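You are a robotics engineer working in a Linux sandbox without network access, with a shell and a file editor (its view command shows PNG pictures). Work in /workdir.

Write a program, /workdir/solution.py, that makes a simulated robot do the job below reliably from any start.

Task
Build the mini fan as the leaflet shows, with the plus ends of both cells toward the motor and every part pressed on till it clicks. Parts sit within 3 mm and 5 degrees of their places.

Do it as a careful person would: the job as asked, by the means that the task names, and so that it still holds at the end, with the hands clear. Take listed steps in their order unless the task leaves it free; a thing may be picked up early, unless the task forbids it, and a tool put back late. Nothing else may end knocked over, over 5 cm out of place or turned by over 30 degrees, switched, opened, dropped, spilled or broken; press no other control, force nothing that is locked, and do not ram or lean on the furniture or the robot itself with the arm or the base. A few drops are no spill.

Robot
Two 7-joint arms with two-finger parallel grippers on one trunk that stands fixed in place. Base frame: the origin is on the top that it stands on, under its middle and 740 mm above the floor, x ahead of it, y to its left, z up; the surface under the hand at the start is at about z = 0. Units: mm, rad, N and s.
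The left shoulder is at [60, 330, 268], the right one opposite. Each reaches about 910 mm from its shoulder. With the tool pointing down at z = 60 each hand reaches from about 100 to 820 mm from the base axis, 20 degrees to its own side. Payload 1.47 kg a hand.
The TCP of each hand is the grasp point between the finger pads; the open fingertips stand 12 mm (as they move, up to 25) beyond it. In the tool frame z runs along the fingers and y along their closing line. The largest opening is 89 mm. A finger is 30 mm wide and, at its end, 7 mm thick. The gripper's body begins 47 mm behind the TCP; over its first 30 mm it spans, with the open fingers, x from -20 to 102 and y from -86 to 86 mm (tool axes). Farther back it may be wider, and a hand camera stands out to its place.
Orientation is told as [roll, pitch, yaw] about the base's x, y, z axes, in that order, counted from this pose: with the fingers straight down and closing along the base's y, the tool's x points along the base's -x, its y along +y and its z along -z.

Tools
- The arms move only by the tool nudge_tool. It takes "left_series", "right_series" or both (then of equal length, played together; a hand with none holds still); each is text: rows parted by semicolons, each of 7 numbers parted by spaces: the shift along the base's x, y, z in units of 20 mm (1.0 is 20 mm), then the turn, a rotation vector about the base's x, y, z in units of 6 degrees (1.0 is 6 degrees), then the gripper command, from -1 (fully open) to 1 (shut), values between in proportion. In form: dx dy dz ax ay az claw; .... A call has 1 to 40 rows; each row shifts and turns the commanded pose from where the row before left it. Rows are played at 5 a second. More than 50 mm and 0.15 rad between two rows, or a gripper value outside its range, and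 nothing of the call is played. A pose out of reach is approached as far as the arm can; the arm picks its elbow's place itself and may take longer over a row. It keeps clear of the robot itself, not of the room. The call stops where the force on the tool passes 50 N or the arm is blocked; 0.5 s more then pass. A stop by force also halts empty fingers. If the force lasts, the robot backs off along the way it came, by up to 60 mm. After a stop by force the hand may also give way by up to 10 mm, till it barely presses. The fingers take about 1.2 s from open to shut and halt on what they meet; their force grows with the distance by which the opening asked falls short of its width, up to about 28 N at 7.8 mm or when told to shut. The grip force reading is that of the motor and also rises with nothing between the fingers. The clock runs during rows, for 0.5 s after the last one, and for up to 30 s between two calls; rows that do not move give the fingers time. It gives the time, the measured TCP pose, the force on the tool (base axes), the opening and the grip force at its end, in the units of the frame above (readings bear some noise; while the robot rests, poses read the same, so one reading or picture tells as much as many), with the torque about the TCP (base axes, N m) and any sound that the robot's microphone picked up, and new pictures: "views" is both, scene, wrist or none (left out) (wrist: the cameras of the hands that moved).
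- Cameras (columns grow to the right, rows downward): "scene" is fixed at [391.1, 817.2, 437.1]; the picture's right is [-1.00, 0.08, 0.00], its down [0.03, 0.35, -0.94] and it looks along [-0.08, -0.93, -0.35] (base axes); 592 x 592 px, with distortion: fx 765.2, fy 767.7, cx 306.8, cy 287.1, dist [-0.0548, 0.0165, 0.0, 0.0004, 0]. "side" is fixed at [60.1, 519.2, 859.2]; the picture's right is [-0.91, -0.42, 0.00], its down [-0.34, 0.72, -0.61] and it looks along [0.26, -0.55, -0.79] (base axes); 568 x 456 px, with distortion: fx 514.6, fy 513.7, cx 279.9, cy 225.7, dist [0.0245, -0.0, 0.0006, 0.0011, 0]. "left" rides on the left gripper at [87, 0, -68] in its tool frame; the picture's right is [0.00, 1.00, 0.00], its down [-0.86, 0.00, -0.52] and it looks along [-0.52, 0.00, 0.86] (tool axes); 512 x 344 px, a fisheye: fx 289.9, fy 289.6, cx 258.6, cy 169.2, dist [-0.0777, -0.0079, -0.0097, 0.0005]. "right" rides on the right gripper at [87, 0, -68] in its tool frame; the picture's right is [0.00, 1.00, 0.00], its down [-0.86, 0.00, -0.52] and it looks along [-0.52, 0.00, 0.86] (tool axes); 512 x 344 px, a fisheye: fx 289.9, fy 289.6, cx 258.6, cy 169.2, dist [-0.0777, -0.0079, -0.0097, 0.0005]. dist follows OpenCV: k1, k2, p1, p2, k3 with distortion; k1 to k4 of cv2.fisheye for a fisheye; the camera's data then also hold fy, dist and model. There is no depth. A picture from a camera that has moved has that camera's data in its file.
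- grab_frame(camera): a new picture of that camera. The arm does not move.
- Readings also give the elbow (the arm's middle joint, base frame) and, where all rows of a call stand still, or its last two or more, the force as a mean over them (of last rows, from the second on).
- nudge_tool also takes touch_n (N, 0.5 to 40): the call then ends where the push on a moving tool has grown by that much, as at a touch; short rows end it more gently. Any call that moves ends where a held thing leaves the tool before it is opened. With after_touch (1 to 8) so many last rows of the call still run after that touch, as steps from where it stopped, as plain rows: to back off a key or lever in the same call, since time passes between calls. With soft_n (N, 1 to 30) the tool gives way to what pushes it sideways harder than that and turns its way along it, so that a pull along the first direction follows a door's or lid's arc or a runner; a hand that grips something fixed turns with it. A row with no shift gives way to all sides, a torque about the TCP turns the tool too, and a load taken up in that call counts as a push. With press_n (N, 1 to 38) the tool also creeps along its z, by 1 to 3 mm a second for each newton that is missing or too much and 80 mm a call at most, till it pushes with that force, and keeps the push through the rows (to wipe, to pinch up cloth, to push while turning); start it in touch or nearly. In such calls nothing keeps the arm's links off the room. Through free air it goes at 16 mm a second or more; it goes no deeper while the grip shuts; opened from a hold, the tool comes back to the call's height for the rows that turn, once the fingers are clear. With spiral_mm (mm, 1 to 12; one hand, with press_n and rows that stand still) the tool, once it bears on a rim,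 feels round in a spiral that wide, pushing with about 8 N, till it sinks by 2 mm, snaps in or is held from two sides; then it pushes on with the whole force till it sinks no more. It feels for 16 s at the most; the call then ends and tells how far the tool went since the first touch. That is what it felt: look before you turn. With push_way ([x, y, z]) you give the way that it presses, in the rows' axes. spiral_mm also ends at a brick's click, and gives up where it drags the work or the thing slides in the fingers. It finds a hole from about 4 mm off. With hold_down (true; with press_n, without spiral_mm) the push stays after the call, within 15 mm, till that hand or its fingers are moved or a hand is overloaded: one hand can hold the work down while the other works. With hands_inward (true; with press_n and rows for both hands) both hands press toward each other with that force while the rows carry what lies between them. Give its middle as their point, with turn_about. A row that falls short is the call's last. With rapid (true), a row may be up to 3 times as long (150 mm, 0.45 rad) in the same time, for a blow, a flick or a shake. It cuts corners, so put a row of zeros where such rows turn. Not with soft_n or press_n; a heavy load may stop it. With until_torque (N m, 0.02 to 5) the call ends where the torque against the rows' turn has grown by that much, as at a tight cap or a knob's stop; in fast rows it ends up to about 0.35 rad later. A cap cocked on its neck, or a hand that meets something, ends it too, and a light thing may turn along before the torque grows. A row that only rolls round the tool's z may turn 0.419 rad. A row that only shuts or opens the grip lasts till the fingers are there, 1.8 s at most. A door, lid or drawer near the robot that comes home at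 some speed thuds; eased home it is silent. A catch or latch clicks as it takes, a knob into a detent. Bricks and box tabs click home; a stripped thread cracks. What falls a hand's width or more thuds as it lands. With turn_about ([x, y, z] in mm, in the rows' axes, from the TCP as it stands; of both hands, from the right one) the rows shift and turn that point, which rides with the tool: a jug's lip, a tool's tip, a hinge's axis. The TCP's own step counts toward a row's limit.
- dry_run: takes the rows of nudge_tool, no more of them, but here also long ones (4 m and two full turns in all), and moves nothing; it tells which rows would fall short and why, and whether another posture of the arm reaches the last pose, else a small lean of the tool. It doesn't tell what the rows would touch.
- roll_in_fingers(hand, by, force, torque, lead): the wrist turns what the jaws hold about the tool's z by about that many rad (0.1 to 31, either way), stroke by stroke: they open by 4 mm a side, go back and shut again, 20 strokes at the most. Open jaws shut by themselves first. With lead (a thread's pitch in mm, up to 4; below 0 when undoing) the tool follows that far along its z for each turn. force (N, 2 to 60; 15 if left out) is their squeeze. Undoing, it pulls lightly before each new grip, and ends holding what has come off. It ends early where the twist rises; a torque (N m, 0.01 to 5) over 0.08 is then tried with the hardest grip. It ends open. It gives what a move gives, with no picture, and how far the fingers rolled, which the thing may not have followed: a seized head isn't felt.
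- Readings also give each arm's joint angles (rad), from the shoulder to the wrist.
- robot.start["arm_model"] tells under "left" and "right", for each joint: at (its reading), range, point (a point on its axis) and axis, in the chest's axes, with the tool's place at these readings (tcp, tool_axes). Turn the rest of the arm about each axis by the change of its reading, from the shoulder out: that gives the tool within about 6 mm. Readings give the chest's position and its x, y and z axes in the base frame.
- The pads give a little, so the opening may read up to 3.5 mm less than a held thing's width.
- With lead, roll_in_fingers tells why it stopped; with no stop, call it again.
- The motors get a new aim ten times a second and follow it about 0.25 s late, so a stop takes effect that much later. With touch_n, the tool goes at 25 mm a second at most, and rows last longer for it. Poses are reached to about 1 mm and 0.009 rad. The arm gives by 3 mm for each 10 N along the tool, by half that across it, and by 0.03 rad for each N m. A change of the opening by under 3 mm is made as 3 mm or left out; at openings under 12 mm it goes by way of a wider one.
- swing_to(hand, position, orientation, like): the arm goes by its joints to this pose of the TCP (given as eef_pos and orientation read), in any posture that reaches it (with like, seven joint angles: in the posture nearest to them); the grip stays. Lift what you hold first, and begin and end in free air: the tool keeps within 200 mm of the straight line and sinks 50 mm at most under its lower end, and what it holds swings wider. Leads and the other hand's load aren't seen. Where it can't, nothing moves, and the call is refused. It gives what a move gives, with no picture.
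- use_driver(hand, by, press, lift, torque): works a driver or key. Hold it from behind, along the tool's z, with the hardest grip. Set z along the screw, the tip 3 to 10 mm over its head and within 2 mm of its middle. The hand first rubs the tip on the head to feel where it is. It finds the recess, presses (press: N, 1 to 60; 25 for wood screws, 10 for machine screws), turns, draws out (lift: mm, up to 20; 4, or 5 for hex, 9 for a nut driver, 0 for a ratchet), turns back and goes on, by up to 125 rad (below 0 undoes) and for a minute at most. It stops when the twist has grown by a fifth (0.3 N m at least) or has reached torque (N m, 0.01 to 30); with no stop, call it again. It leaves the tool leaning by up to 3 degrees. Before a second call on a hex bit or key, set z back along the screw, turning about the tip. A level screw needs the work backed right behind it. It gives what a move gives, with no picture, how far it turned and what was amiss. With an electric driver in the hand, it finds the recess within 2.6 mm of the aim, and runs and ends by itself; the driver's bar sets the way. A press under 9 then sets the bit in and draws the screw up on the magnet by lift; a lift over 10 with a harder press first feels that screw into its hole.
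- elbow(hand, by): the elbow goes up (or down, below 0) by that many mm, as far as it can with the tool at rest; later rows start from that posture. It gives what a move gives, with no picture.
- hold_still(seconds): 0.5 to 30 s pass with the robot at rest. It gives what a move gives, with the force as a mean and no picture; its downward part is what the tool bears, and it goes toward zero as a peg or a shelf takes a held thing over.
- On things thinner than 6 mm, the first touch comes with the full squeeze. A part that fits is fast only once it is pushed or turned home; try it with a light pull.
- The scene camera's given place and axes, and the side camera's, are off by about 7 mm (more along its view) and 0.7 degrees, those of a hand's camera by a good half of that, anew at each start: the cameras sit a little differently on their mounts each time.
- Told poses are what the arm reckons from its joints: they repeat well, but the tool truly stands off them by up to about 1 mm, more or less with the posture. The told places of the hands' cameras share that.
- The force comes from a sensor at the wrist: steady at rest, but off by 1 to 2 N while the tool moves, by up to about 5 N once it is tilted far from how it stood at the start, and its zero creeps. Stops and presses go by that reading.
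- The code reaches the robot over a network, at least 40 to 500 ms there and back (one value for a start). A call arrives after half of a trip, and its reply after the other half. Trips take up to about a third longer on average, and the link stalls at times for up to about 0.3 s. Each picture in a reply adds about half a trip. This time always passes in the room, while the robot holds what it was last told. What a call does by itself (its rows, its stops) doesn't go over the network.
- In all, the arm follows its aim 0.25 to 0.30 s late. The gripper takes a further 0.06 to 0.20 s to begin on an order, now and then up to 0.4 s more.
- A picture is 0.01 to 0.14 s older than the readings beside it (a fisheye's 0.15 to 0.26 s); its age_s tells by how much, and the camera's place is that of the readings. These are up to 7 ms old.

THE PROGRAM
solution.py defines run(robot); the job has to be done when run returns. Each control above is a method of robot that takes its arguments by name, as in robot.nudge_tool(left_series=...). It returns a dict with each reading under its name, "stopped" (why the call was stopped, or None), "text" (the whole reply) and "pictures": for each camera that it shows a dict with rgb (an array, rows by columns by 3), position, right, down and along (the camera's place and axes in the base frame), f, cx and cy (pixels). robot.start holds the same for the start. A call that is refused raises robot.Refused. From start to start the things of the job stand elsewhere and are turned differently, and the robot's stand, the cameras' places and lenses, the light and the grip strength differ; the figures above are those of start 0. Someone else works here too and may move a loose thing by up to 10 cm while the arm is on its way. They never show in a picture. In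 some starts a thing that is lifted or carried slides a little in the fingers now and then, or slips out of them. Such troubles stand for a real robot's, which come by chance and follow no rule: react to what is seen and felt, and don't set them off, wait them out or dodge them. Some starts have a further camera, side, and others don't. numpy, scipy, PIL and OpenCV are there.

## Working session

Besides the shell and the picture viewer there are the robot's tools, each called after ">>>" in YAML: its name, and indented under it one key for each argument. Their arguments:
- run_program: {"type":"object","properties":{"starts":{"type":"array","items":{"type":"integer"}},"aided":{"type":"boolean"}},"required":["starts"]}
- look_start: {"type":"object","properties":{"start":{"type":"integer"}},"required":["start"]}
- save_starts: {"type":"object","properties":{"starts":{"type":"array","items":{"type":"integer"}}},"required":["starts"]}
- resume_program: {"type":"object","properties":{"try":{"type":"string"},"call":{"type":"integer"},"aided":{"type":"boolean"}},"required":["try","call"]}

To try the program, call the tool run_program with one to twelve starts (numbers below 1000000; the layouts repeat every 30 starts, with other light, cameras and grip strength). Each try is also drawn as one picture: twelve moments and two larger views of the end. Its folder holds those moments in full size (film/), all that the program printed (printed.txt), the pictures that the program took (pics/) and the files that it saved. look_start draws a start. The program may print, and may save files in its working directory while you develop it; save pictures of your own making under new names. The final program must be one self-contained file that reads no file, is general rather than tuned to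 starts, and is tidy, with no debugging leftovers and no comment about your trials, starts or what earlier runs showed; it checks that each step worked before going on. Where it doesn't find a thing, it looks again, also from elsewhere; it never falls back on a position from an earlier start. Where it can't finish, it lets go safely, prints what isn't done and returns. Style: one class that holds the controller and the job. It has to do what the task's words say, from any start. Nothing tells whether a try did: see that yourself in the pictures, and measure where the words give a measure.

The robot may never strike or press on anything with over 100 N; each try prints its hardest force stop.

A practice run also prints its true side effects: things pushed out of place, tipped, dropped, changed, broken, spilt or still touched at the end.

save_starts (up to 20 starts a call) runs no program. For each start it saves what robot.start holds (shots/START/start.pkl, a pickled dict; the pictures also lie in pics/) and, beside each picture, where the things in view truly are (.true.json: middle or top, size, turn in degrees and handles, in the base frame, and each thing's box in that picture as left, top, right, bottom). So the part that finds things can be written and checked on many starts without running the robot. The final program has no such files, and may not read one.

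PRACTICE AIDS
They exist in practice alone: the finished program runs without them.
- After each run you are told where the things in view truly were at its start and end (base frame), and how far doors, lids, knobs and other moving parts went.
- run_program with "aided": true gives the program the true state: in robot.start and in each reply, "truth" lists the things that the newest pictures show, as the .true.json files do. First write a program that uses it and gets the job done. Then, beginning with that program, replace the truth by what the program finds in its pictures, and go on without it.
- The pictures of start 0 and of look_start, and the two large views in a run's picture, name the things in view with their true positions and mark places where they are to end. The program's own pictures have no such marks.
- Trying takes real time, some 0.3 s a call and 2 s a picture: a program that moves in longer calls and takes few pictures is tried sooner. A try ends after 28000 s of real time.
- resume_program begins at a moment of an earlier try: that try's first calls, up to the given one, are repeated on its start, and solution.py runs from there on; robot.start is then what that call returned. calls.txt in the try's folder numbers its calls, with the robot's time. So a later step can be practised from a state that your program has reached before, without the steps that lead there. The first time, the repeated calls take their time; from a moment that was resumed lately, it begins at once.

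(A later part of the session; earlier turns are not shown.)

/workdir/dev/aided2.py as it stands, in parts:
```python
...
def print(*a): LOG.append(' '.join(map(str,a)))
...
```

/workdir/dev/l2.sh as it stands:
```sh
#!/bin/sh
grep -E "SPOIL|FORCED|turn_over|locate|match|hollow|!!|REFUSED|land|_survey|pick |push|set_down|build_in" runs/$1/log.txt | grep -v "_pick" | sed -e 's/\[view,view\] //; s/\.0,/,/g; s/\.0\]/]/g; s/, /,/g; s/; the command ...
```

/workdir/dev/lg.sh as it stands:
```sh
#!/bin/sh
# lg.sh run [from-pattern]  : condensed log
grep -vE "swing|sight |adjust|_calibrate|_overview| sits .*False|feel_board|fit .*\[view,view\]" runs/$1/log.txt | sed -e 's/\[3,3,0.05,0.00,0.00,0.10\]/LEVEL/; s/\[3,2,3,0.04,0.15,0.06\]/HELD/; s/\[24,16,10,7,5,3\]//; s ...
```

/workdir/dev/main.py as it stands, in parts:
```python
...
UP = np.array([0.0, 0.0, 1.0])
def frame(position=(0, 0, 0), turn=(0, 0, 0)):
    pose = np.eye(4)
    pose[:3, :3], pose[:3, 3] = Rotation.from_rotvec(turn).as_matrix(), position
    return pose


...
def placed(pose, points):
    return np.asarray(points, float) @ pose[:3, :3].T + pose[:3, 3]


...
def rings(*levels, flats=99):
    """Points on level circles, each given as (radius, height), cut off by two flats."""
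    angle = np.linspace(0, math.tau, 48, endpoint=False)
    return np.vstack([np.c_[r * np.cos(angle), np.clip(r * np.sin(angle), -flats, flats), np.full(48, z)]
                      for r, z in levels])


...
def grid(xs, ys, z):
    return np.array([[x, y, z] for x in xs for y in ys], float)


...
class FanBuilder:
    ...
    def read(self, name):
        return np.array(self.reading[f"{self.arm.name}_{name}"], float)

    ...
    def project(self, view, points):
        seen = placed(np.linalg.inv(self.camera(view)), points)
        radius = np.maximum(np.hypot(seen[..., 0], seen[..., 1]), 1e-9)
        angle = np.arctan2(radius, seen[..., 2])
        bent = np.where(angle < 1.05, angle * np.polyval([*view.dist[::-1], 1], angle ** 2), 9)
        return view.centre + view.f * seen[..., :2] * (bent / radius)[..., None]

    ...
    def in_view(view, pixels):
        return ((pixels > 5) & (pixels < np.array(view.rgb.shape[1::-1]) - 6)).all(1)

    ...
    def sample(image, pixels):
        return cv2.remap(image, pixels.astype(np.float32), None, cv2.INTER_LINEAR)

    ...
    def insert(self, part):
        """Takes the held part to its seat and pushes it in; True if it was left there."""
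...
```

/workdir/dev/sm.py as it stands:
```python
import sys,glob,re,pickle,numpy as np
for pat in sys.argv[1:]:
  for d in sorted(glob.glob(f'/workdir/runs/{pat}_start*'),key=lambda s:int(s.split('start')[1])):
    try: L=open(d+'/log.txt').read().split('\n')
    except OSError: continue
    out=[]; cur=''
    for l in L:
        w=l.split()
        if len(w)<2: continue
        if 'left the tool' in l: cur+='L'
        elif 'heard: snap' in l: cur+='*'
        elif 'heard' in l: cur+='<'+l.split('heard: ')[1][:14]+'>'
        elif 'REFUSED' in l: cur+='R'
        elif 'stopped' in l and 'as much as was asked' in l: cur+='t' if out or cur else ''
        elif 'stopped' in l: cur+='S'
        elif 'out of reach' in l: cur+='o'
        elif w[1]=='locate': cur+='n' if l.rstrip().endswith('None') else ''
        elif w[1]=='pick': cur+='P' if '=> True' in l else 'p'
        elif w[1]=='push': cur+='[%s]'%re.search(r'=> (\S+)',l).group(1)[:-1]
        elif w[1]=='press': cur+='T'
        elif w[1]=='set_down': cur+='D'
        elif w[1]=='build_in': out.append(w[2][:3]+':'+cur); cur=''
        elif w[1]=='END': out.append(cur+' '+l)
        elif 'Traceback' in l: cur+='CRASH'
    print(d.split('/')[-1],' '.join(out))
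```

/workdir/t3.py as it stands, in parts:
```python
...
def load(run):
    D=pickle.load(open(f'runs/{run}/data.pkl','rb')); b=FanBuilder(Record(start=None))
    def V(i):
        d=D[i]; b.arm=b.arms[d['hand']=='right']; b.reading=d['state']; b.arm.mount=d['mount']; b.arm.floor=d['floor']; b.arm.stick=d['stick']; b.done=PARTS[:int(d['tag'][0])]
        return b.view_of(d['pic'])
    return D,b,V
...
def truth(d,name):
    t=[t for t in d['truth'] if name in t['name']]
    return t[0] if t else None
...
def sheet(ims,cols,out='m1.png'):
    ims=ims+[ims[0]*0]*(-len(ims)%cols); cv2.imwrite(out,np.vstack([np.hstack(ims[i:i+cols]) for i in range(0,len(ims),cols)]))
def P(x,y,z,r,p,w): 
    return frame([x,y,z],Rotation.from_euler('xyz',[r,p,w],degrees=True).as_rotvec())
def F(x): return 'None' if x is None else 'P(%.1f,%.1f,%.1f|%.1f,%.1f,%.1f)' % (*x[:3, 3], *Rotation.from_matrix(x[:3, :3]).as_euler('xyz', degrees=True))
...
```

```bash
cd /workdir; python dev/sm.py 027; for s in 30 31; do echo == $s; W=200 dev/l2.sh 027_start$s | grep -v " match " | sed -n '/build_in first/,$p' | head -14; done; echo == 56; grep -vE "swing|match" runs/027_start56/log.txt | sed -n '/build_in cage/,$p' | cut -c1-200 | head -30
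```

```text
027_start30 mot:PLP*[0.0] dis:PLtpP*[-0.2] pro:PLP*[-0.8] cag:PLP*[-0.7] fir:PL<thud, thud>opPtDP*[-0.3]  798.4 END done 5
027_start31 mot:PLP*[-0.1] dis:PLP*[-0.1] pro:PLP*[0.0] cag:PLLP*[-0.7] fir:P<thud>L<thud>P*[-0.5]  564.8 END done 5
027_start33 mot:PLP*[-0.5] dis:PLP*[-0.9] pro:PLppP*[-0.9] cag:PLP*[-1.5] fir:PLP*[0.6] sec:PLP*[-0.2] cov:PLPtDP*[0.3]  1028.9 END done 7
027_start34 mot:PLP*[0.1] dis:pPLP*[-0.7] pro:PLP*[-0.0] cag:PLP*[0.0] fir:PLP[4.7]*[-0.7]T sec:PLP*[0.5] cov:PLPtDpPtDPtDPRtDP*[0.3]  1089.1 END done 7
027_start36 mot:PLP*[0.1] dis:PLP*[-0.9] pro:PLP*[0.0] cag:PLP*[-0.1] fir:PLPt[10.7][10.8][11.0][10.3]*[0.5] sec:PLP[4.6]*[0.1]T cov:PLPtDP*[-0.2]  1006.3 END done 7
027_start38 mot:PLP*[-0.3] dis:PLPtDP*[-1.5] pro:PLP*[-0.1] cag:PLP*[-0.5] fir:PLP*[-0.1] sec:PLPtDP*[0.1] cov:PLPtDP*[0.3]  1032.8 END done 7
027_start40 mot:PLP*[0.0] dis:PLP*[-0.1] pro:PLPtDP*[-0.3] cag:PLP*[-0.1] fir:PLPLPtDP[4.1]*[-0.7]T sec:PLP*[0.2] cov:PLPtDP*[0.7]  1043.1 END done 7
027_start45 mot:PLP*[-0.4] dis:nPLPLP*[-0.1] pro:PLpP*[-0.8] cag:PLP*[-0.2] fir:PLP*[-0.6] sec:PLtpPtDP[2.3]*[-0.6]T PLPLPtDPtDPt[6.8][8.9][4.4]t[22.9]t[21.6][6.1]t[13.3][16.2]tDPt[6.6]t[8.2][4.5]t[22.8][16.8][3.9]t[20.1][17.1]tDPt[6.5]t[8.3]tD 1341.9 END done 6
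027_start51 mot:PLPtDP*[0.1] dis:PLP*[-0.1] pro:PLLP*[-0.5] cag:PLP*[-0.8] fir:PLPtDPtDPLPt[29.1]t*[1.2] sec:PLP*[-0.2] cov:PLP*[0.0]  958.3 END done 7
027_start55 mot:PLPtDP*[-0.2] dis:PLtpP*[-1.3] pro:PLPtDP*[-0.0] cag:PLP*[-1.5] fir:PLP[6.0]*[-0.0]T sec:PLP[4.2]*[0.2]T cov:PLP*[-0.0]  847.8 END done 7
027_start56 mot:PLPLDPLtPDP[12.5]*[0.3] dis:PLP*[-0.0] pro:PLP*[-0.4] cag:PLpP*[-0.7] PL 656.4 END done 4
027_start59 mot:PLP*[-0.0] dis:PLP*[-0.2] pro:PLP*[-0.9] cag:PLP*[-0.7] fir:PLP*[1.4] sec:PtDPLP*[1.0] cov:PLPtDP*[0.0]  822.0 END done 7
== 30
742.4 build_in first cell => None 
747.8    pic 82 5_survey [([310,52,44],-91,8,36.0),([-227,237,-733],-166,37,-743.0)]
== 31
516.1 build_in first cell => None 
520.7    pic 73 5_survey [([360,52,44],-90,4,36.0),([-446,502,-733],-87,134,-743.0)]
== 56
583.6 build_in cage => None 
583.6 sight first cell view => [blob[216.0, 242.0]40x15,blob[266.0, 242.0]40x16] 
593.6    pic 81 4_overview [([215.0, 230.0, 32.0], -90.0, 3, 25.0), ([265.0, 230.0, 32.0], -90.0, 3, 25.0)]
599.3    pic 82 4_inspect [([215.0, 230.0, 32.0], -90.0, 3, 25.0), ([265.0, 230.0, 32.0], -90.0, 3, 25.0)]
599.3 adjust 4 => [0.04, 0.08, 0.08, 0.19] P(311.2,78.2,25.4|0.0,0.0,-89.9) [-0.06, -4.76, 2.49, -0.13, 0.56, -0.22]
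603.4    pic 83 4_survey [([215.0, 230.0, 32.0], -90.0, 3, 25.0), ([265.0, 230.0, 32.0], -90.0, 3, 25.0)]
603.4 sight first cell view => [blob[267.0, 237.0]41x15,blob[216.0, 236.0]40x16] 
606.4    pic 84 4_survey [([215.0, 230.0, 32.0], -90.0, 3, 25.0), ([265.0, 230.0, 32.0], -90.0, 3, 25.0)]
606.4 locate first cell [view,view] blob[216.0, 236.0]40x16 => [first cell,P(215.6,228.4,32.4|0.0,-0.0,-89.5)] 
606.4 sits first cell P(215.6,228.4,32.4|0.0,-0.0,-89.5) => False 
613.6    pic 85 4_pick [([215.0, 230.0, 32.0], -90.0, 3, 25.0), ([265.0, 230.0, 32.0], -90.0, 3, 25.0)]
613.6 fit first cell [view] P(215.6,228.4,32.4|0.0,-0.0,-89.5) [3,3,0.05,0.00,0.00,0.10] => [P(214.9,228.5,32.4|0.0,-0.0,-89.6),0.93] 
616.1    pic 86 4_pick [([215.0, 230.0, 32.0], -89.0, 3, 25.0), ([265.0, 230.0, 32.0], -90.0, 3, 25.0)]
616.1 fit first cell [view] P(214.9,228.5,32.4|0.1,-0.0,-89.4) [3.0, 3.0, 0.05, 0.0, 0.0, 0.0] => [P(215.7,228.8,32.4|0.1,-0.0,-89.4),0.81] 
616.1 fit first cell [view] P(215.7,228.8,32.4|0.1,-0.0,-89.4) [3,0.50,3,0.00,0.15,0.00] => [P(215.7,228.8,32.4|0.1,-0.4,-89.3),0.84] 
616.1 pick first cell P(215.6,228.4,32.4|0.0,-0.0,-89.5) => True P(0.4,-0.0,-21.4|0.0,0.1,-179.9) P(215.6,228.5,53.8|-0.1,0.1,90.6) w13.9 True
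620.6 FORCED left the tool first cell 1 11 P(257.9,149.2,108.6|-0.1,-0.2,90.5)
620.6 insert first cell => False 
629.4    pic 87 4_overview [([250.0, 195.0, 32.0], -89.0, 163, 23.0), ([265.0, 230.0, 32.0], -90.0, 3, 25.0)]
629.4 sight first cell view => [] 
632.2    pic 88 4_overview [([250.0, 195.0, 32.0], -89.0, 163, 23.0), ([265.0, 230.0, 32.0], -90.0, 3, 25.0)]
632.2 sight first cell view => [] 
635.6    pic 89 4_overview [([250.0, 195.0, 32.0], -89.0, 163, 23.0), ([265.0, 230.0, 32.0], -90.0, 3, 25.0)]
635.6 sight first cell view => [] 
640.9    pic 90 4_overview [([250.0, 195.0, 32.0], -89.0, 163, 23.0), ([265.0, 230.0, 32.0], -90.0, 3, 25.0)]
640.9 sight first cell view => [] 
644.3    pic 91 4_overview [([250.0, 195.0, 32.0], -89.0, 163, 23.0), ([265.0, 230.0, 32.0], -90.0, 3, 25.0)]
644.3 sight first cell view => [] 
650.8    pic 92 4_overview [([250.0, 195.0, 32.0], -89.0, 163, 23.0), ([265.0, 230.0, 32.0], -90.0, 3, 25.0)]
650.8 sight first cell view => [] 
```

```bash
cd /workdir; W=210 dev/l2.sh 027_start45 | sed -n '/build_in second/,$p' | head -60
```

```text
744.8 build_in second cell => None 
749.6    pic 110 6_survey [([370,280,35],-90,0,25.0)]
752.2 match cover blob[372,285]127x30 => [P(370.4,281.1,25.4|-0,-0,-90.0),1.00] 
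752.2 locate cover blob[372,285]127x30 => [cover,P(370.4,281.1,25.4|-0,-0,-90.0)] 
761.8 pick cover P(370.4,281.1,25.4|-0,-0,-90.0) => True P(0.3,-0.1,-31.1|0,-0.1,-179.9) P(370.9,280.7,56.5|-0.2,-0.1,90.0) w25.5 True
766.9 FORCED left the tool cover 3 9 P(319.2,151.6,91.0|-0.1,-0.1,90.1)
778.5    pic 115 6_survey [([385,200,35],-92,180,25.0)]
781.2 match cover blob[386,205]128x30 => [P(385.4,201,25.4|-0,0,-92.4),1.00] 
781.2 hollow cover view P(385.4,201,25.4|-0,0,-92.4) => True 
781.2 match cover~26 blob[386,205]128x30 => [P(385.4,201,25.4|-0,0,-92.4),1.00] 
781.2 match cover~19 blob[386,205]128x30 => [P(388.6,195.1,46.4|2.2,-25,-93.4),0.59] 
781.2 locate cover blob[386,205]128x30 => [cover~26,P(385.4,201,25.4|-0,0,-92.4)] 
789.3 pick cover~26 P(385.4,201,25.4|-0,0,-92.4) => True P(0.4,-0.4,-30.9|-0,0,180.0) P(385.5,200.7,56.4|0,0,87.6) w25.5 True
821.8    !! swing_to stopped (right hand): the held thing left the tool
827.2 turn_over cover => None 
852.1    pic 124 6_survey [([352,2,35],73,180,25.0)]
854.8 match cover blob[353,-2]129x31 => [P(352.5,0.7,24.8|-0,-0,-107.2),1.00] 
854.8 hollow cover view P(352.5,0.7,24.8|-0,-0,-107.2) => True 
854.8 match cover~26 blob[353,-2]129x31 => [P(352.5,0.7,24.8|-0,-0,-107.2),1.00] 
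854.8 match cover~19 blob[353,-2]129x31 => [P(348.5,1.9,22.1|-18.5,-0.6,-107.3),0.90] 
854.8 locate cover blob[353,-2]129x31 => [cover~26,P(352.5,0.7,24.8|-0,-0,-107.2)] 
863.6 pick cover~26 P(352.5,0.7,24.8|-0,-0,-107.2) => True P(45.2,0.3,-31.1|-0,0.2,0.0) P(365.8,43.6,55.8|-0.2,-0.2,-107.1) w25.5 False
871.1    !! stopped in row 8 (right hand): touch
876.2 set_down  => None 
887.5    pic 129 6_survey [([372,-150,35],90,180,25.0)]
890.2 match cover blob[373,-154]128x31 => [P(371.8,-151.5,24.9|-0,-0,-89.8),0.98] 
890.2 hollow cover view P(371.8,-151.5,24.9|-0,-0,-89.8) => True 
890.2 match cover~26 blob[373,-154]128x31 => [P(371.8,-151.5,24.9|-0,-0,-89.8),0.98] 
890.2 match cover~19 blob[373,-154]128x31 => [P(374.2,-145.7,45.0|1.4,23.8,-88.0),0.51] 
890.2 locate cover blob[373,-154]128x31 => [cover~26,P(371.8,-151.5,24.9|-0,-0,-89.8)] 
899.1 pick cover~26 P(371.8,-151.5,24.9|-0,-0,-89.8) => True P(0.3,0.3,-31.4|-0,-0,0.1) P(372.1,-151.3,56.3|0.2,0,-89.6) w25.5 True
931.2    !! stopped in row 29 (left hand): touch
940.3 set_down  => None 
940.3 turn_over cover => None 
972.2    pic 136 6_survey [([245,-136,35],90,0,25.0)]
974.9 match cover blob[246,-140]127x31 => [P(245.2,-137.5,24.8|-0,-0,-89.8),1.00] 
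974.9 hollow cover view P(245.2,-137.5,24.8|-0,-0,-89.8) => False 
974.9 match cover~26 blob[246,-140]127x31 => [P(245.2,-137.5,24.8|-0,-0,-89.8),1.00] 
974.9 match cover~19 blob[246,-140]127x31 => [P(249.1,-132.5,40.0|6.5,20.5,-87.6),0.57] 
974.9 locate cover blob[246,-140]127x31 => [cover,P(245.2,-137.5,24.8|-0,-0,-89.8)] 
983.7 pick cover P(245.2,-137.5,24.8|-0,-0,-89.8) => True P(-0.1,0,-30.9|0,-0.1,-0.1) P(245.2,-137.6,55.8|-0.2,0,-89.6) w25.5 True
990.0    !! stopped in row 6 (right hand): touch
992.2 land P(311.2,126.8,80.9|-0,5,-89.6) => False 
1008.5 push cover P(311.2,126.8,62.4|-0,5,-89.6) 22 => 6.87 
1022.8 push cover P(311,125.7,61.8|-0,5.9,-89.5) 22 => 8.94 
1040.9 push cover P(311.1,125.4,63.4|-0,3.2,-89.4) 22 => 4.43 
1044.6    !! stopped in row 2 (right hand): touch
1045.9 land P(311.2,127,80.5|-0,5.6,-89.4) => False 
1049.9 push cover P(311.2,127,62.0|-0,5.6,-89.4) 22 => 22.98 
1053.4    !! stopped in row 2 (right hand): touch
1054.6 land P(312.5,126.8,81.7|-0,3.5,-89.4) => False 
1058.7 push cover P(312.5,126.8,63.2|-0,3.5,-89.4) 22 => 21.68 
1072.6 push cover P(309.9,126.2,62.5|-0,5,-89.4) 22 => 6.19 
1076.3    !! stopped in row 2 (right hand): touch
1077.6 land P(311.2,123.1,80.1|-0,6.4,-89.3) => False 
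1088.9 push cover P(311.2,123.1,61.6|-0,6.4,-89.3) 22 => 13.30 
1101.8 push cover P(311.3,130.1,64.2|-0,2.5,-89.4) 22 => 16.28 
1109.8    !! stopped in row 9 (right hand): touch
1115.0 set_down  => None 
1126.3    pic 149 6_survey [([369,-150,35],91,0,25.0)]
```

```bash
cd /workdir; W=330 dev/lg.sh 027_start45 | sed -n '/^983.7 pick/,/^1046/p' | head -30; W=200 dev/l2.sh 027_start45 | grep -v " match " | sed -n '/build_in first/,/build_in second/p'; for s in 30 31; do echo == $s; W=200 dev/l2.sh 027_start$s | grep -v " match " | sed -n '/build_in cage/,/build_in first/p' | head -9; done
cat > /tmp/m.py <<'E'
import sys; sys.path.insert(0,'.')
from t5 import *
ims=[]
D,b,V=load('027_start45')
for i in (109,138,139,140,141,142):
    v=V(i); print(i,D[i]['tag'],F(v.hand),[(t['name'],t['centre'],t['yaw'],t['tilt']) for t in D[i]['truth'] if t['name'] in('fan stick','battery cover','blue cell')]); ims.append(np.ascontiguousarray(v.rgb[::-1,::-1,::-1]).astype(np.uint8))
sheet(ims,2)
E
python /tmp/m.py
```

```text
983.7 pick cover P(245.2,-137.5,24.8|-0,-0,-89.8) => True P(-0.1,0,-30.9|0,-0.1,-0.1) P(245.2,-137.6,55.8|-0.2,0,-89.6) w25.5 True
990.0    pic 140 6_check_hold [([311,130,91],90,0,80.0)]
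990.0 fit cover P(311.1,129.2,80.3|0.2,-0,-89.6) [3,0.50,3,0.00,0.15,0.00]  => [P(310.7,128.6,83.5|0.2,-4.9,-89.8),0.56] 
990.0 check_hold  => None P(0.5,-0.4,-27.8|0,-5,-0.2) P(311,129,111.2|0.2,0.3,-89.6) w25.5 True
990.0    !! nudge_tool stopped in row 6 (right hand): the force on the tool changed by as much as was asked; the commanded pose now lies on the row's line,as far along as the tool got
992.2 land P(311.2,126.8,80.9|-0,5,-89.6) => False 
1008.5 push cover P(311.2,126.8,62.4|-0,5,-89.6) 22 => 6.87 
1012.2    pic 141 6_check_hold [([311,129,69],90,5,54.0)]
1012.2 fit cover P(310.5,128.4,61.6|-0,-0.4,-90.0) [3,0.50,3,0.00,0.15,0.00]  => [P(310.7,129.1,62.2|-0,-1.3,-90.1),0.53] 
1012.2 check_hold  => None P(-0.2,-0.2,-27.2|0,-5.9,-0.3) P(310.9,126.6,89.2|-0.1,4.8,-89.8) w25.5 True
1022.8 push cover P(311,125.7,61.8|-0,5.9,-89.5) 22 => 8.94 
1026.5    pic 142 6_check_hold [([311,128,67],91,6,51.0)]
1026.5 fit cover P(311,127.5,60.3|-0.3,-0.1,-89.6) [3,0.50,3,0.00,0.15,0.00]  => [P(310.8,127.8,58.9|-0.3,2.5,-89.7),0.60] 
1026.5 check_hold  => None P(-0.4,-0.3,-28.7|0.1,-3.2,-0.4) P(311.3,124.5,87.3|-0.3,6,-89.4) w25.5 True
1040.9 push cover P(311.1,125.4,63.4|-0,3.2,-89.4) 22 => 4.43 
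1044.6    pic 143 6_check_hold [([311,130,68],91,3,56.0)]
1044.6 fit cover P(310.7,129.3,60.3|0.1,-0.2,-89.8) [3,0.50,3,0.00,0.15,0.00]  => [P(310.6,129.2,61.6|0.2,-2.5,-89.8),0.51] 
1044.6 check_hold  => None P(-0.3,-0.4,-27.5|0.1,-5.6,-0.4) P(311,127.3,88.9|0.1,3.3,-89.4) w25.5 True
1044.6    !! nudge_tool stopped in row 2 (right hand): the force on the tool changed by as much as was asked; the commanded pose now lies on the row's line,as far along as the tool got
1045.9 land P(311.2,127,80.5|-0,5.6,-89.4) => False 
1049.9 push cover P(311.2,127,62.0|-0,5.6,-89.4) 22 => 22.98 
1053.4    pic 144 6_check_hold [([312,129,68],91,5,53.0)]
1053.4 fit cover P(311.8,128.7,60.8|-0.1,-0.4,-89.8) [3,0.50,3,0.00,0.15,0.00]  => [P(311.8,128.6,59.7|-0.1,1.7,-89.9),0.63] 
1053.4 check_hold  => None P(-0.1,-0.4,-28.5|0.1,-3.5,-0.4) P(312.3,125.8,88.0|-0.1,5.5,-89.4) w25.5 True
1053.4    !! nudge_tool stopped in row 2 (right hand): the force on the tool changed by as much as was asked; the commanded pose now lies on the row's line,as far along as the tool got
1054.6 land P(312.5,126.8,81.7|-0,3.5,-89.4) => False 
1058.7 push cover P(312.5,126.8,63.2|-0,3.5,-89.4) 22 => 21.68 
1062.2    pic 145 6_check_hold [([310,130,70],91,3,57.0)]
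1062.2 fit cover P(309.6,129,61.6|0,-0.3,-89.9) [3,0.50,3,0.00,0.15,0.00]  => [P(309.6,128.9,62.2|0,-1.7,-89.9),0.56] 
1062.2 check_hold  => None P(-0.1,-0.4,-27.9|0.1,-5,-0.4) P(310,127.2,90.0|0,3.5,-89.5) w25.5 True
564.0 build_in first cell => None 
568.9    pic 83 5_survey [([81,72,7],-92,58,-3.0),([310,102,44],-90,4,37.0)]
604.6 locate second cell blob[83,81]40x14 => [second cell,P(81.5,72.6,7.4|-0,-0,-92.2)] 
613.4 pick second cell P(81.5,72.6,7.4|-0,-0,-92.2) => True P(0.3,-0.1,-22.0|-0,-0,180.0) P(81.8,72.3,29.4|-0.1,0,88.1) w14.1 True
619.6 FORCED left the tool second cell 8 12 P(311.1,158.8,90.2|0,0.3,89.9)
631.3    pic 95 5_survey [([268,142,32],-92,57,22.0),([310,102,44],-90,4,37.0)]
634.2 locate second cell blob[269,151]40x15 => [second cell,P(268.6,142.9,32.4|-0,-0,-92.5)] 
636.3    !! stopped in row 5 (left hand): touch
638.7 land P(268.6,142.9,53.9|0,0,87.5) => False 
638.7 pick second cell P(268.6,142.9,32.4|-0,-0,-92.5) => False EMPTY
650.2    pic 98 5_survey [([268,142,32],-92,57,22.0),([310,102,44],-90,4,37.0)]
653.1 locate second cell blob[269,150]40x15 => [second cell,P(268.5,142.9,32.4|-0,-0,-92.5)] 
662.8 pick second cell P(268.5,142.9,32.4|-0,-0,-92.5) => True P(3.3,0,-21.1|-0,0.1,-180.0) P(268.4,139.4,53.5|0.1,0.1,87.6) w14.1 False
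668.6    !! stopped in row 8 (left hand): touch
673.6 set_down  => None 
684.5    pic 103 5_survey [([211,128,32],-90,56,22.0),([310,102,44],-90,4,37.0)]
687.4 locate second cell blob[213,137]41x15 => [second cell,P(211.7,129,32.4|0,-0,-89.8)] 
695.5 pick second cell P(211.7,129,32.4|0,-0,-89.8) => True P(-0.4,0.2,-22.1|-0,-0.2,-180.0) P(211.7,129.4,54.5|-0.2,-0.1,90.2) w14.1 True
714.8 push second cell P(310.4,159.5,68.1|0,-0.4,90.2) 22 => 2.36 
735.9    !! heard: snap
737.5 push second cell P(310.6,158.7,76.0|0,0,90.0) 28 => -0.61 
744.8 build_in second cell => None 
== 30
553.7 build_in cage => None 
579.4    pic 63 4_survey [([215,230,32],-90,3,25.0),([265,230,32],-90,3,25.0)]
583.3 locate first cell blob[267,237]41x15 => [first cell,P(265.9,229.4,31.5|-0,-0,-90.3)] 
594.2 pick first cell P(265.9,229.4,31.5|-0,-0,-90.3) => True P(0,-1.4,-22.3|0,0.3,-180.0) P(265.6,229.5,53.8|0.2,0.3,89.7) w14.0 True
600.6 FORCED left the tool first cell 2 10 P(293.6,117.8,108.2|0.1,0.2,89.3)
600.6    !! heard: thud,thud
615.0    pic 68 4_survey [([215,230,32],-90,3,25.0),([-227,237,-733],-166,37,-743.0)]
619.0 locate first cell blob[217,238]41x15 => [first cell,P(216,230,31.5|0,0,-90.4)] 
622.4    !! left hand out of reach,approached as far as the arm can: row 1 (row 1: the arm would meet the robot's body; short by 3.0 mm and 0.0 rad)
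== 31
422.9 build_in cage => None 
443.5    pic 62 4_survey [([265,230,32],-90,3,25.0),([315,230,32],-90,3,25.0)]
446.4 locate first cell blob[314,238]40x14 => [first cell,P(313.3,229.5,32.1|0,0,-90.0)] 
456.2 pick first cell P(313.3,229.5,32.1|0,0,-90.0) => True P(-0.1,0.9,-22.6|-0,-0.1,-180.0) P(313.4,229.6,54.7|0,-0.1,90.1) w14.0 True
460.1    !! heard: thud
461.3 FORCED left the tool first cell 3 10 P(348,95.5,109.4|0,-0.1,90.0)
461.3    !! heard: thud
473.0    pic 67 4_survey [([265,230,32],-90,3,25.0),([-446,502,-733],-87,134,-743.0)]
475.9 locate first cell blob[264,237]41x15 => [first cell,P(263.5,229.5,32.1|-0,-0,-90.0)] 
109 5_inspect P(310.6,145.9,130.0|0.0,0.2,90.0) [('blue cell', [310.0, 158.0, 44.0], -90.0, 55), ('blue cell', [310.0, 102.0, 44.0], -90.0, 4), ('battery cover', [370.0, 280.0, 35.0], -90.0, 0), ('fan stick', [307.0, 96.0, 38.0], -90.0, 0)]
138 6_pick P(245.3,-137.6,55.8|-0.2,0.0,-89.6) [('blue cell', [310.0, 158.0, 44.0], -90.0, 55), ('blue cell', [310.0, 102.0, 44.0], -90.0, 4), ('battery cover', [245.0, -136.0, 35.0], 90.0, 0), ('fan stick', [307.0, 96.0, 38.0], -90.0, 0)]
139 6_pick P(245.2,-137.6,55.8|-0.2,0.0,-89.6) [('blue cell', [310.0, 158.0, 44.0], -90.0, 55), ('blue cell', [310.0, 102.0, 44.0], -90.0, 4), ('battery cover', [245.0, -137.0, 35.0], 90.0, 0), ('fan stick', [307.0, 96.0, 38.0], -90.0, 0)]
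140 6_check_hold P(311.0,129.0,111.2|0.2,0.3,-89.6) [('blue cell', [310.0, 158.0, 44.0], -90.0, 55), ('blue cell', [310.0, 102.0, 44.0], -90.0, 4), ('battery cover', [311.0, 130.0, 91.0], 90.0, 0), ('fan stick', [307.0, 96.0, 38.0], -90.0, 0)]
141 6_check_hold P(310.9,126.6,89.2|-0.1,4.8,-89.8) [('blue cell', [310.0, 158.0, 44.0], -90.0, 55), ('blue cell', [311.0, 102.0, 44.0], -90.0, 4), ('battery cover', [311.0, 129.0, 69.0], 90.0, 5), ('fan stick', [308.0, 96.0, 38.0], -90.0, 0)]
142 6_check_hold P(311.3,124.5,87.3|-0.3,6.0,-89.4) [('blue cell', [311.0, 158.0, 44.0], -90.0, 55), ('blue cell', [311.0, 102.0, 44.0], -90.0, 4), ('battery cover', [311.0, 128.0, 67.0], 91.0, 6), ('fan stick', [308.0, 96.0, 38.0], -90.0, 0)]
```

View /workdir/m1.png

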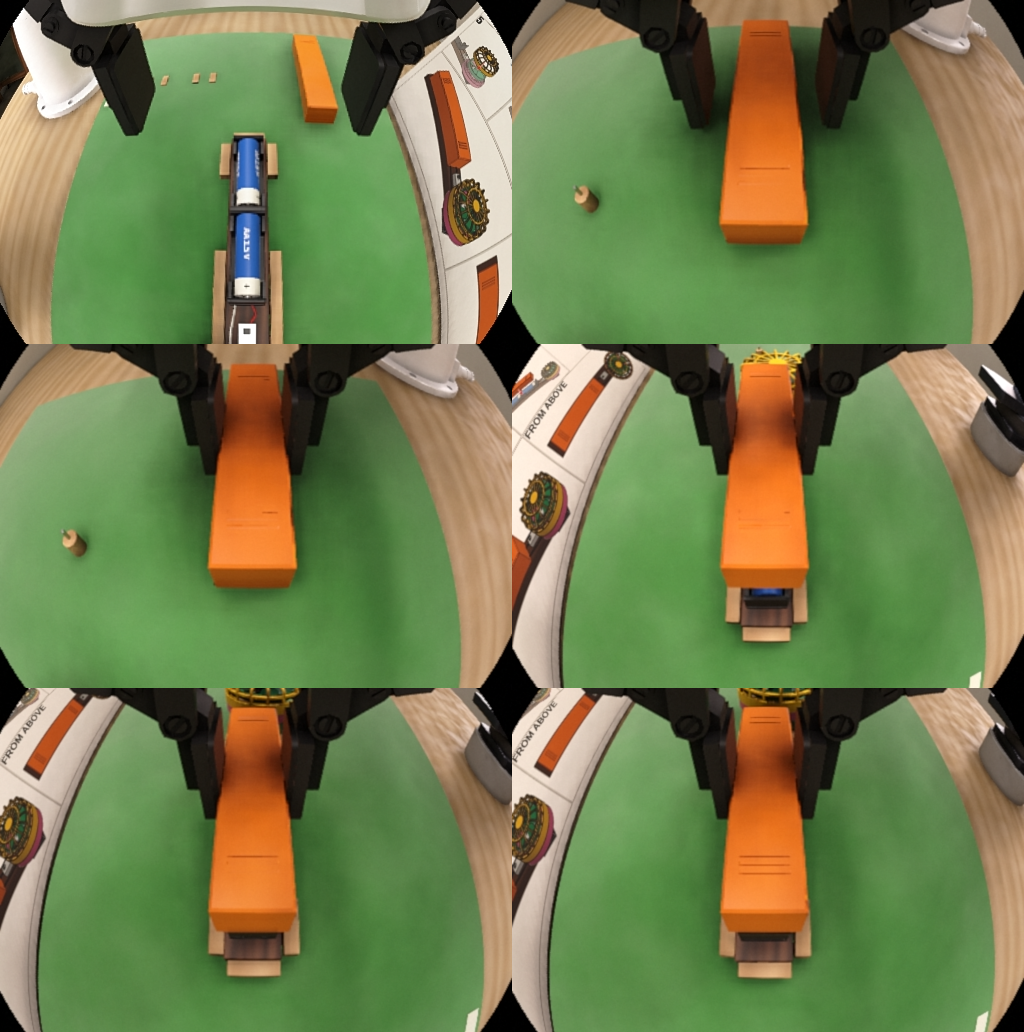

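```bash
cd /workdir; for f in $(grep -l "held thing left" runs/0{17,18,19,20,22,23,24,25,26,27}_*/log.txt); do python - $f <<'E'
import sys,re
L=open(sys.argv[1]).read().split('\n')
for i,l in enumerate(L):
    if 'held thing left' in l:
        pk=[x for x in L[:i] if ' pick ' in x][-1]; name=pk.split(' pick ')[1].split(' P(')[0]
        nxt=[x for x in L[i:] if ' pic ' in x][:1]
        if 'cell' in name: print(sys.argv[1][5:-8],name,'t+%.1f'%(float(l.split()[0])-float(pk.split()[0])),re.search(r'P\(([^|]*)',pk).group(1),l.split('!!')[1][:32],re.sub(r'\.0','',nxt[0].split(' ',7)[-1])[:110] if nxt else '')
E
done
cat > /tmp/c.py <<'E'
import sys; sys.path.insert(0,'.')
from t5 import *
def chroma(v):
    rgb=v.rgb; soft=cv2.GaussianBlur(rgb,(0,0),0.8)+8
    red,blue=np.log(soft[...,0]/soft[...,1]),np.log(soft[...,2]/soft[...,1])
    g=(red<-0.2)&(blue<-0.15)&(soft[...,1]>60)
    return red-np.median(red[g])-0.45, blue-np.median(blue[g])-0.52
for run in sorted(glob.glob('runs/020_*'))+sorted(glob.glob('runs/027_*')):
    D,b,V=load(run[5:]); out=run[5:]
    for tag,nm,pts in (('6_pick','cover',grid(range(-50,51,4),(-8,0,8),8)),('3_pick','cage',rings((25,6),(10,10),(28,-4))),('0_pick','motor',None)):
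        I=[i for i,d in enumerate(D) if d['tag']==tag]
        if not I or pts is None: continue
        v=V(I[0]); t=truth(D[I[0]],nm); r,bl=chroma(v)
        px=b.project(v,placed(frame(t['centre'],math.radians(t['yaw'])*UP),pts)); px=px[b.in_view(v,px)][None]
        w=b.sample(v.masks['warm'],px)[0]>0.99; R=b.sample(r,px)[0][w]; B=b.sample(bl,px)[0][w]
        out+=' %s red %s hue %s'%(nm,np.percentile(R,[2,50,98]).round(2),np.percentile(np.degrees(np.arctan2(B,R)),[2,50,98]).round())
    I=[i for i,d in enumerate(D) if d['tag']=='0_calibrate']; v=V(I[1]); r,bl=chroma(v)
    px=b.project(v,placed(D[I[-1]]['stick'],grid(range(20,60,4),(-17,17),8)))[None]; R=b.sample(r,px)[0]
    print(out,'wood',np.percentile(R,[50,90]).round(2))
E
python /tmp/c.py
```

```text
017_start8 second cell t+8.5 311.2,152.1,54.3  nudge_tool stopped in row 1 (le [([311, 158, 50], -92, 18, 36), ([311, 102, 45], -90, 1, 38)]
020_start4 first cell t+2.1 214.7,178.6,32.3  nudge_tool stopped in row 5 (le [([245, 129, 32], -92, 25, 23), ([265, 180, 32], -90, 3, 25)]
020_start4 second cell t+1.9 264.7,178.7,32.3  nudge_tool stopped in row 5 (le [([310, 1, 44], -90, 22, 35), ([273, 124, 32], -93, 112, 23)]
020_start7 second cell t+2.4 316.2,228.2,34.3  nudge_tool stopped in row 8 (le [([361, 52, 44], -90, 13, 36), ([527, 52, 7], -88, 56, -3)]
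020_start8 first cell t+0.0 264.7,279.2,32.4  nudge_tool stopped in row 6 (le [([215, 280, 32], -90, 3, 25), ([265, 279, 32], -90, 78, 24)]
025_start22 first cell t+0.0 265.7,229.1,32.5  nudge_tool stopped in row 6 (le [([265, 230, 32], -89, 16, 23), ([318, 127, 32], -85, 15, 23)]
025_start4 first cell t+0.0 214.2,178.6,32.5  nudge_tool stopped in row 6 (le [([215, 182, 32], -91, 37, 22), ([270, 79, 32], -94, 14, 24)]
027_start40 first cell t+0.0 315.3,179.1,32.3  nudge_tool stopped in row 5 (le [([265, 180, 32], -90, 3, 25), ([315, 179, 32], -90, 30, 22)]
027_start51 first cell t+0.0 265.7,329.7,32.6  nudge_tool stopped in row 6 (le [([293, 323, 32], -81, 57, 22), ([315, 330, 32], -89, 7, 24)]
020_start1 cover red [0.59 0.65 0.69] hue [-56. -49. -42.] cage red [0.22 0.32 0.4 ] hue [-80. -75. -70.] wood [-0.1   0.23]
020_start10 cover red [0.36 0.57 0.64] hue [-65. -49. -39.] cage red [0.18 0.27 0.4 ] hue [-83. -78. -72.] wood [-0.16  0.24]
020_start15 cover red [0.56 0.62 0.68] hue [-55. -49. -39.] cage red [0.06 0.28 0.4 ] hue [-86. -77. -74.] wood [0.16 0.18]
020_start2 cover red [0.53 0.63 0.76] hue [-56. -47. -34.] cage red [0.17 0.27 0.39] hue [-82. -77. -73.] wood [-0.07  0.21]
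020_start25 cover red [0.52 0.62 0.64] hue [-57. -48. -41.] cage red [0.14 0.28 0.43] hue [-82. -77. -72.] wood [-0.22  0.1 ]
020_start3 cover red [0.61 0.69 0.76] hue [-54. -46. -36.] cage red [0.18 0.3  0.45] hue [-81. -75. -71.] wood [0.12 0.21]
020_start4 cover red [0.55 0.62 0.67] hue [-54. -47. -39.] cage red [0.18 0.29 0.41] hue [-82. -76. -72.] wood [0.18 0.19]
020_start5 cover red [0.48 0.6  0.67] hue [-59. -50. -42.] cage red [0.06 0.24 0.37] hue [-87. -79. -75.] wood [0.11 0.12]
020_start6 cover red [0.57 0.62 0.71] hue [-56. -50. -40.] cage red [0.11 0.29 0.4 ] hue [-83. -76. -72.] wood [0.16 0.17]
020_start7 cage red [0.23 0.3  0.42] hue [-80. -76. -70.] wood [0.17 0.17]
020_start8 cover red [0.55 0.62 0.66] hue [-56. -49. -41.] cage red [0.17 0.28 0.39] hue [-81. -77. -72.] wood [0.11 0.15]
020_start9 cover red [0.58 0.66 0.74] hue [-49. -42. -33.] cage red [0.19 0.3  0.39] hue [-79. -75. -71.] wood [0.23 0.24]
027_start30 cage red [0.18 0.29 0.38] hue [-81. -76. -72.] wood [0.14 0.2 ]
027_start31 cage red [0.14 0.27 0.41] hue [-83. -77. -72.] wood [-0.01  0.18]
027_start33 cover red [0.57 0.62 0.72] hue [-54. -48. -37.] cage red [0.18 0.3  0.42] hue [-81. -75. -69.] wood [0.14 0.19]
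027_start34 cover red [0.58 0.64 0.67] hue [-55. -48. -41.] cage red [0.18 0.3  0.45] hue [-82. -76. -71.] wood [0.14 0.17]
027_start36 cover red [0.62 0.68 0.76] hue [-51. -43. -32.] cage red [0.21 0.33 0.45] hue [-80. -75. -68.] wood [0.19 0.21]
027_start38 cover red [0.54 0.6  0.67] hue [-56. -50. -42.] cage red [0.14 0.29 0.41] hue [-83. -76. -71.] wood [0.15 0.16]
027_start40 cover red [0.52 0.66 0.7 ] hue [-59. -51. -40.] cage red [0.17 0.29 0.42] hue [-82. -76. -72.] wood [0.12 0.14]
027_start45 cover red [0.58 0.64 0.68] hue [-54. -47. -37.] cage red [0.13 0.3  0.43] hue [-82. -75. -70.] wood [0.1  0.23]
027_start51 cover red [0.61 0.67 0.75] hue [-51. -44. -36.] cage red [0.24 0.33 0.44] hue [-79. -74. -67.] wood [0.19 0.21]
027_start55 cover red [0.56 0.63 0.66] hue [-54. -46. -39.] cage red [0.1  0.28 0.37] hue [-83. -76. -71.] wood [0.13 0.21]
027_start56 cage red [0.16 0.27 0.42] hue [-82. -77. -72.] wood [0.06 0.18]
027_start59 cover red [0.5  0.61 0.65] hue [-58. -51. -43.] cage red [0.11 0.27 0.38] hue [-84. -77. -74.] wood [0.12 0.15]
```

```bash
cd /workdir; echo == 34; W=190 dev/l2.sh 027_start34 | grep -vE " match |hollow" | sed -n '/build_in second/,$p' | sed -n '4,40p'; echo == 51; W=190 dev/l2.sh 027_start51 | grep -vE " match |hollow" | sed -n '/build_in cage/,/build_in first/p' | tail -22; echo == 56; W=190 dev/l2.sh 027_start56 | grep -vE " match |hollow" | sed -n '1,/build_in motor/p' | tail -28
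```

```text
== 34
722.6 pick cover P(369.5,179.2,25.3|0,0,-89.9) => True P(-0.5,0.8,-30.6|0,0.2,-179.9) P(369.2,179.5,55.9|0.3,0.2,89.9) w25.5 True
728.5 FORCED left the tool cover 4 9 P(309.7,28.4,91.4|-0.3,0.1,90.4)
742.0    pic 94 6_survey [([354,90,38],-90,90,25.0)]
745.2 locate cover blob[354,96]132x25 => [cover~19,P(352.4,85.7,34.3|-0,-8.6,-89.6)] 
757.1 pick cover~19 P(352.4,85.7,34.3|-0,-8.6,-89.6) => True P(-32.7,1.3,-34.1|-0,6.9,179.9) P(352.7,119.5,60.9|0,8.6,90.3) w19.6 False
761.7    !! stopped in row 8 (left hand): touch
767.1 set_down  => None 
780.6    pic 99 6_survey [([226,57,38],-90,90,25.0)]
783.8 locate cover blob[227,64]132x25 => [cover~19,P(225.7,52.4,35.2|0.8,-8.9,-89.7)] 
790.5 pick cover~19 P(225.7,52.4,35.2|0.8,-8.9,-89.7) => False EMPTY
804.5    pic 103 6_survey [([226,57,38],-90,90,25.0)]
807.8 locate cover blob[227,64]132x25 => [cover~19,P(225.8,52.4,34.9|1.3,-9.3,-89.8)] 
819.6 pick cover~19 P(225.8,52.4,34.9|1.3,-9.3,-89.8) => True P(44,1.2,-32.8|-0,8.9,179.9) P(225.8,13.5,73.5|-1.4,9.1,90.1) w19.9 False
824.3    !! stopped in row 7 (left hand): touch
829.7 set_down  => None 
842.1    pic 108 6_survey [([382,125,38],-89,90,25.0)]
845.4 locate cover blob[383,130]132x26 => [cover~19,P(381,120,34.2|0,-8.4,-89.0)] 
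855.2 pick cover~19 P(381,120,34.2|0,-8.4,-89.0) => True P(2.2,1.5,-35.8|0,2.9,-180.0) P(380.9,124.5,65.5|-0.1,8.1,91.4) w19.9 True
900.8    !! stopped in row 7 (right hand): touch
906.1 set_down  => None 
906.1 turn_over cover => None 
937.9    pic 115 6_survey []
941.2 locate cover blob[225,112]128x31 => [cover~26,P(223.5,107.1,25.3|0,0,-90.3)] 
952.7 pick cover~26 P(223.5,107.1,25.3|0,0,-90.3) => True P(0.7,1,-30.5|0,-0.1,-179.9) P(223.7,106.1,55.9|0.1,-0.1,89.5) w25.5 True
955.7 REFUSED swing_to it found no way there; nothing moved
998.6    !! stopped in row 10 (right hand): touch
1004.9 set_down  => None 
1004.9 turn_over cover => None 
1036.1    pic 122 6_survey [([368,157,35],90,0,25.0)]
1039.4 locate cover blob[369,160]128x31 => [cover,P(367.7,156.3,25.3|0,0,-90.0)] 
1049.0 pick cover P(367.7,156.3,25.3|0,0,-90.0) => True P(-0.7,0.7,-30.9|-0,-0.2,-179.9) P(367.7,156.6,56.3|-0.2,-0.2,90.0) w25.5 True
1070.3    !! heard: snap
1072.2 push cover P(310.2,29.4,66.2|-0,-0.2,90.1) 22 => 0.31 
1082.6 build_in cover => None 
== 51
621.3    !! stopped in row 10 (left hand): touch
626.9 set_down  => None 
639.2    pic 83 4_survey [([292,328,32],-80,56,22.0),([362,377,32],-90,12,24.0)]
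642.4 locate first cell blob[293,335]42x16 => [first cell,P(292.9,327.5,32.6|-0,-0,-79.4)] 
654.4 pick first cell P(292.9,327.5,32.6|-0,-0,-79.4) => True P(-0.8,0.7,-19.6|-0.1,0.1,89.8) P(292.6,327.8,52.2|0.1,0.1,-169.3) w50.3 False
660.5    !! stopped in row 9 (left hand): touch
666.0 set_down  => None 
679.5    pic 88 4_survey [([361,300,32],-90,56,22.0),([362,377,32],-90,12,24.0)]
682.7 locate first cell blob[364,384]42x15 => [first cell,P(363.3,376.8,32.6|-0,-0,-89.6)] 
692.4 pick first cell P(363.3,376.8,32.6|-0,-0,-89.6) => True P(-0.6,-0.3,-21.7|0,-0,-179.9) P(363.4,376.9,54.3|0.2,0,90.7) w14.0 True
698.7 FORCED left the tool first cell 7 11 P(361.5,151.5,109.8|0.2,-0.1,90.7)
710.7    pic 93 4_survey [([361,300,32],-90,56,22.0),([362,187,55],-89,31,36.0)]
713.9 locate first cell blob[363,307]41x15 => [first cell,P(362.1,299.5,32.6|0,-0,-89.2)] 
724.5 pick first cell P(362.1,299.5,32.6|0,-0,-89.2) => True P(-0.5,-0.4,-22.1|-0,-0.2,-179.9) P(362.2,299.5,54.7|-0.2,-0.2,90.7) w14.0 True
730.1    !! stopped in row 3 (left hand): touch
732.0 land P(360.9,150.9,83.8|0,-2.6,90.6) => False 
734.7 push first cell P(360.9,150.9,67.3|0,-2.6,90.6) 22 => 29.18 
738.4    !! stopped in row 3 (left hand): touch
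740.5 land P(360.9,150.9,83.8|0,-2.6,90.6) => False 
755.7    !! heard: snap
757.5 push first cell P(360.9,150.9,67.3|0,-2.6,90.6) 22 => 1.28 
767.6 build_in first cell => None 
== 56
110.4    pic 14 0_survey [([230,-145,42],-90,0,25.0)]
113.3 locate motor blob[232,-143]19x15 => [motor,P(230.9,-143.8,25.8|0,-0,-89.6)] 
122.1 pick motor P(230.9,-143.8,25.8|0,-0,-89.6) => True P(-0.5,0.6,-42.1|-0,-0,0.0) P(231.3,-144.3,67.9|0.1,0,-89.5) w14.8 True
126.2 FORCED left the tool motor 0 8 P(267.8,-89.9,102.9|-0.2,-0.1,-90.0)
137.1    pic 19 0_survey [([240,-131,42],-89,0,25.0)]
139.9 locate motor blob[242,-130]20x14 => [motor,P(240.5,-130.1,25.8|-0,-0,-89.8)] 
150.3 pick motor P(240.5,-130.1,25.8|-0,-0,-89.8) => True P(0,0.7,-42.0|-0,0.2,0.0) P(241.1,-129.7,67.8|-0.2,-0.2,-89.7) w14.8 True
157.9    !! stopped in row 8 (right hand): the held thing left the tool
162.5 set_down  => None 
174.3    pic 25 0_survey [([263,-99,35],-12,90,24.0)]
177.2 locate motor blob[265,-94]19x13 => [motor~18,P(267.7,-77.9,35.8|0,0,-102.8)] 
187.8 pick motor~18 P(267.7,-77.9,35.8|0,0,-102.8) => True P(2.3,0.1,-20.6|0,-0.2,-0.0) P(268,-77.7,56.4|0.2,0.2,-102.8) w15.1 True
187.8    !! stopped in row 5 (right hand): the held thing left the tool
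189.4 turn_over motor => None 
199.4    pic 30 0_survey [([261,-61,35],3,90,24.0)]
202.3 locate motor blob[264,-56]19x9 => [motor~18,P(259.8,-39.3,35.8|0,0,-88.0)] 
204.0    !! stopped in row 7 (right hand): touch
210.3 pick motor~18 P(259.8,-39.3,35.8|0,0,-88.0) => True P(-0.6,0.8,-22.3|-0,0,0.0) P(260.9,-39.7,58.1|0.1,0,-87.8) w15.1 True
257.6 set_down  => None 
257.6 turn_over motor => None 
273.0    pic 35 0_survey [([390,-1,42],-171,0,25.0)]
275.9 locate motor blob[392,-0]19x16 => [motor,P(391,-2,25.4|0,-0,-169.8)] 
288.4 pick motor P(391,-2,25.4|0,-0,-169.8) => True P(-1,-0.7,-41.6|-0,-0.1,180.0) P(391.3,-1.1,67.0|-0.2,-0.1,10.2) w15.1 True
303.4 push motor P(303.5,-33.7,71.0|0,0.3,90.3) 22 => 12.54 
323.2    !! heard: snap
324.8 push motor P(303.8,-36,71.6|0,-1.5,90.3) 22 => 0.36 
333.9 build_in motor => None 
```

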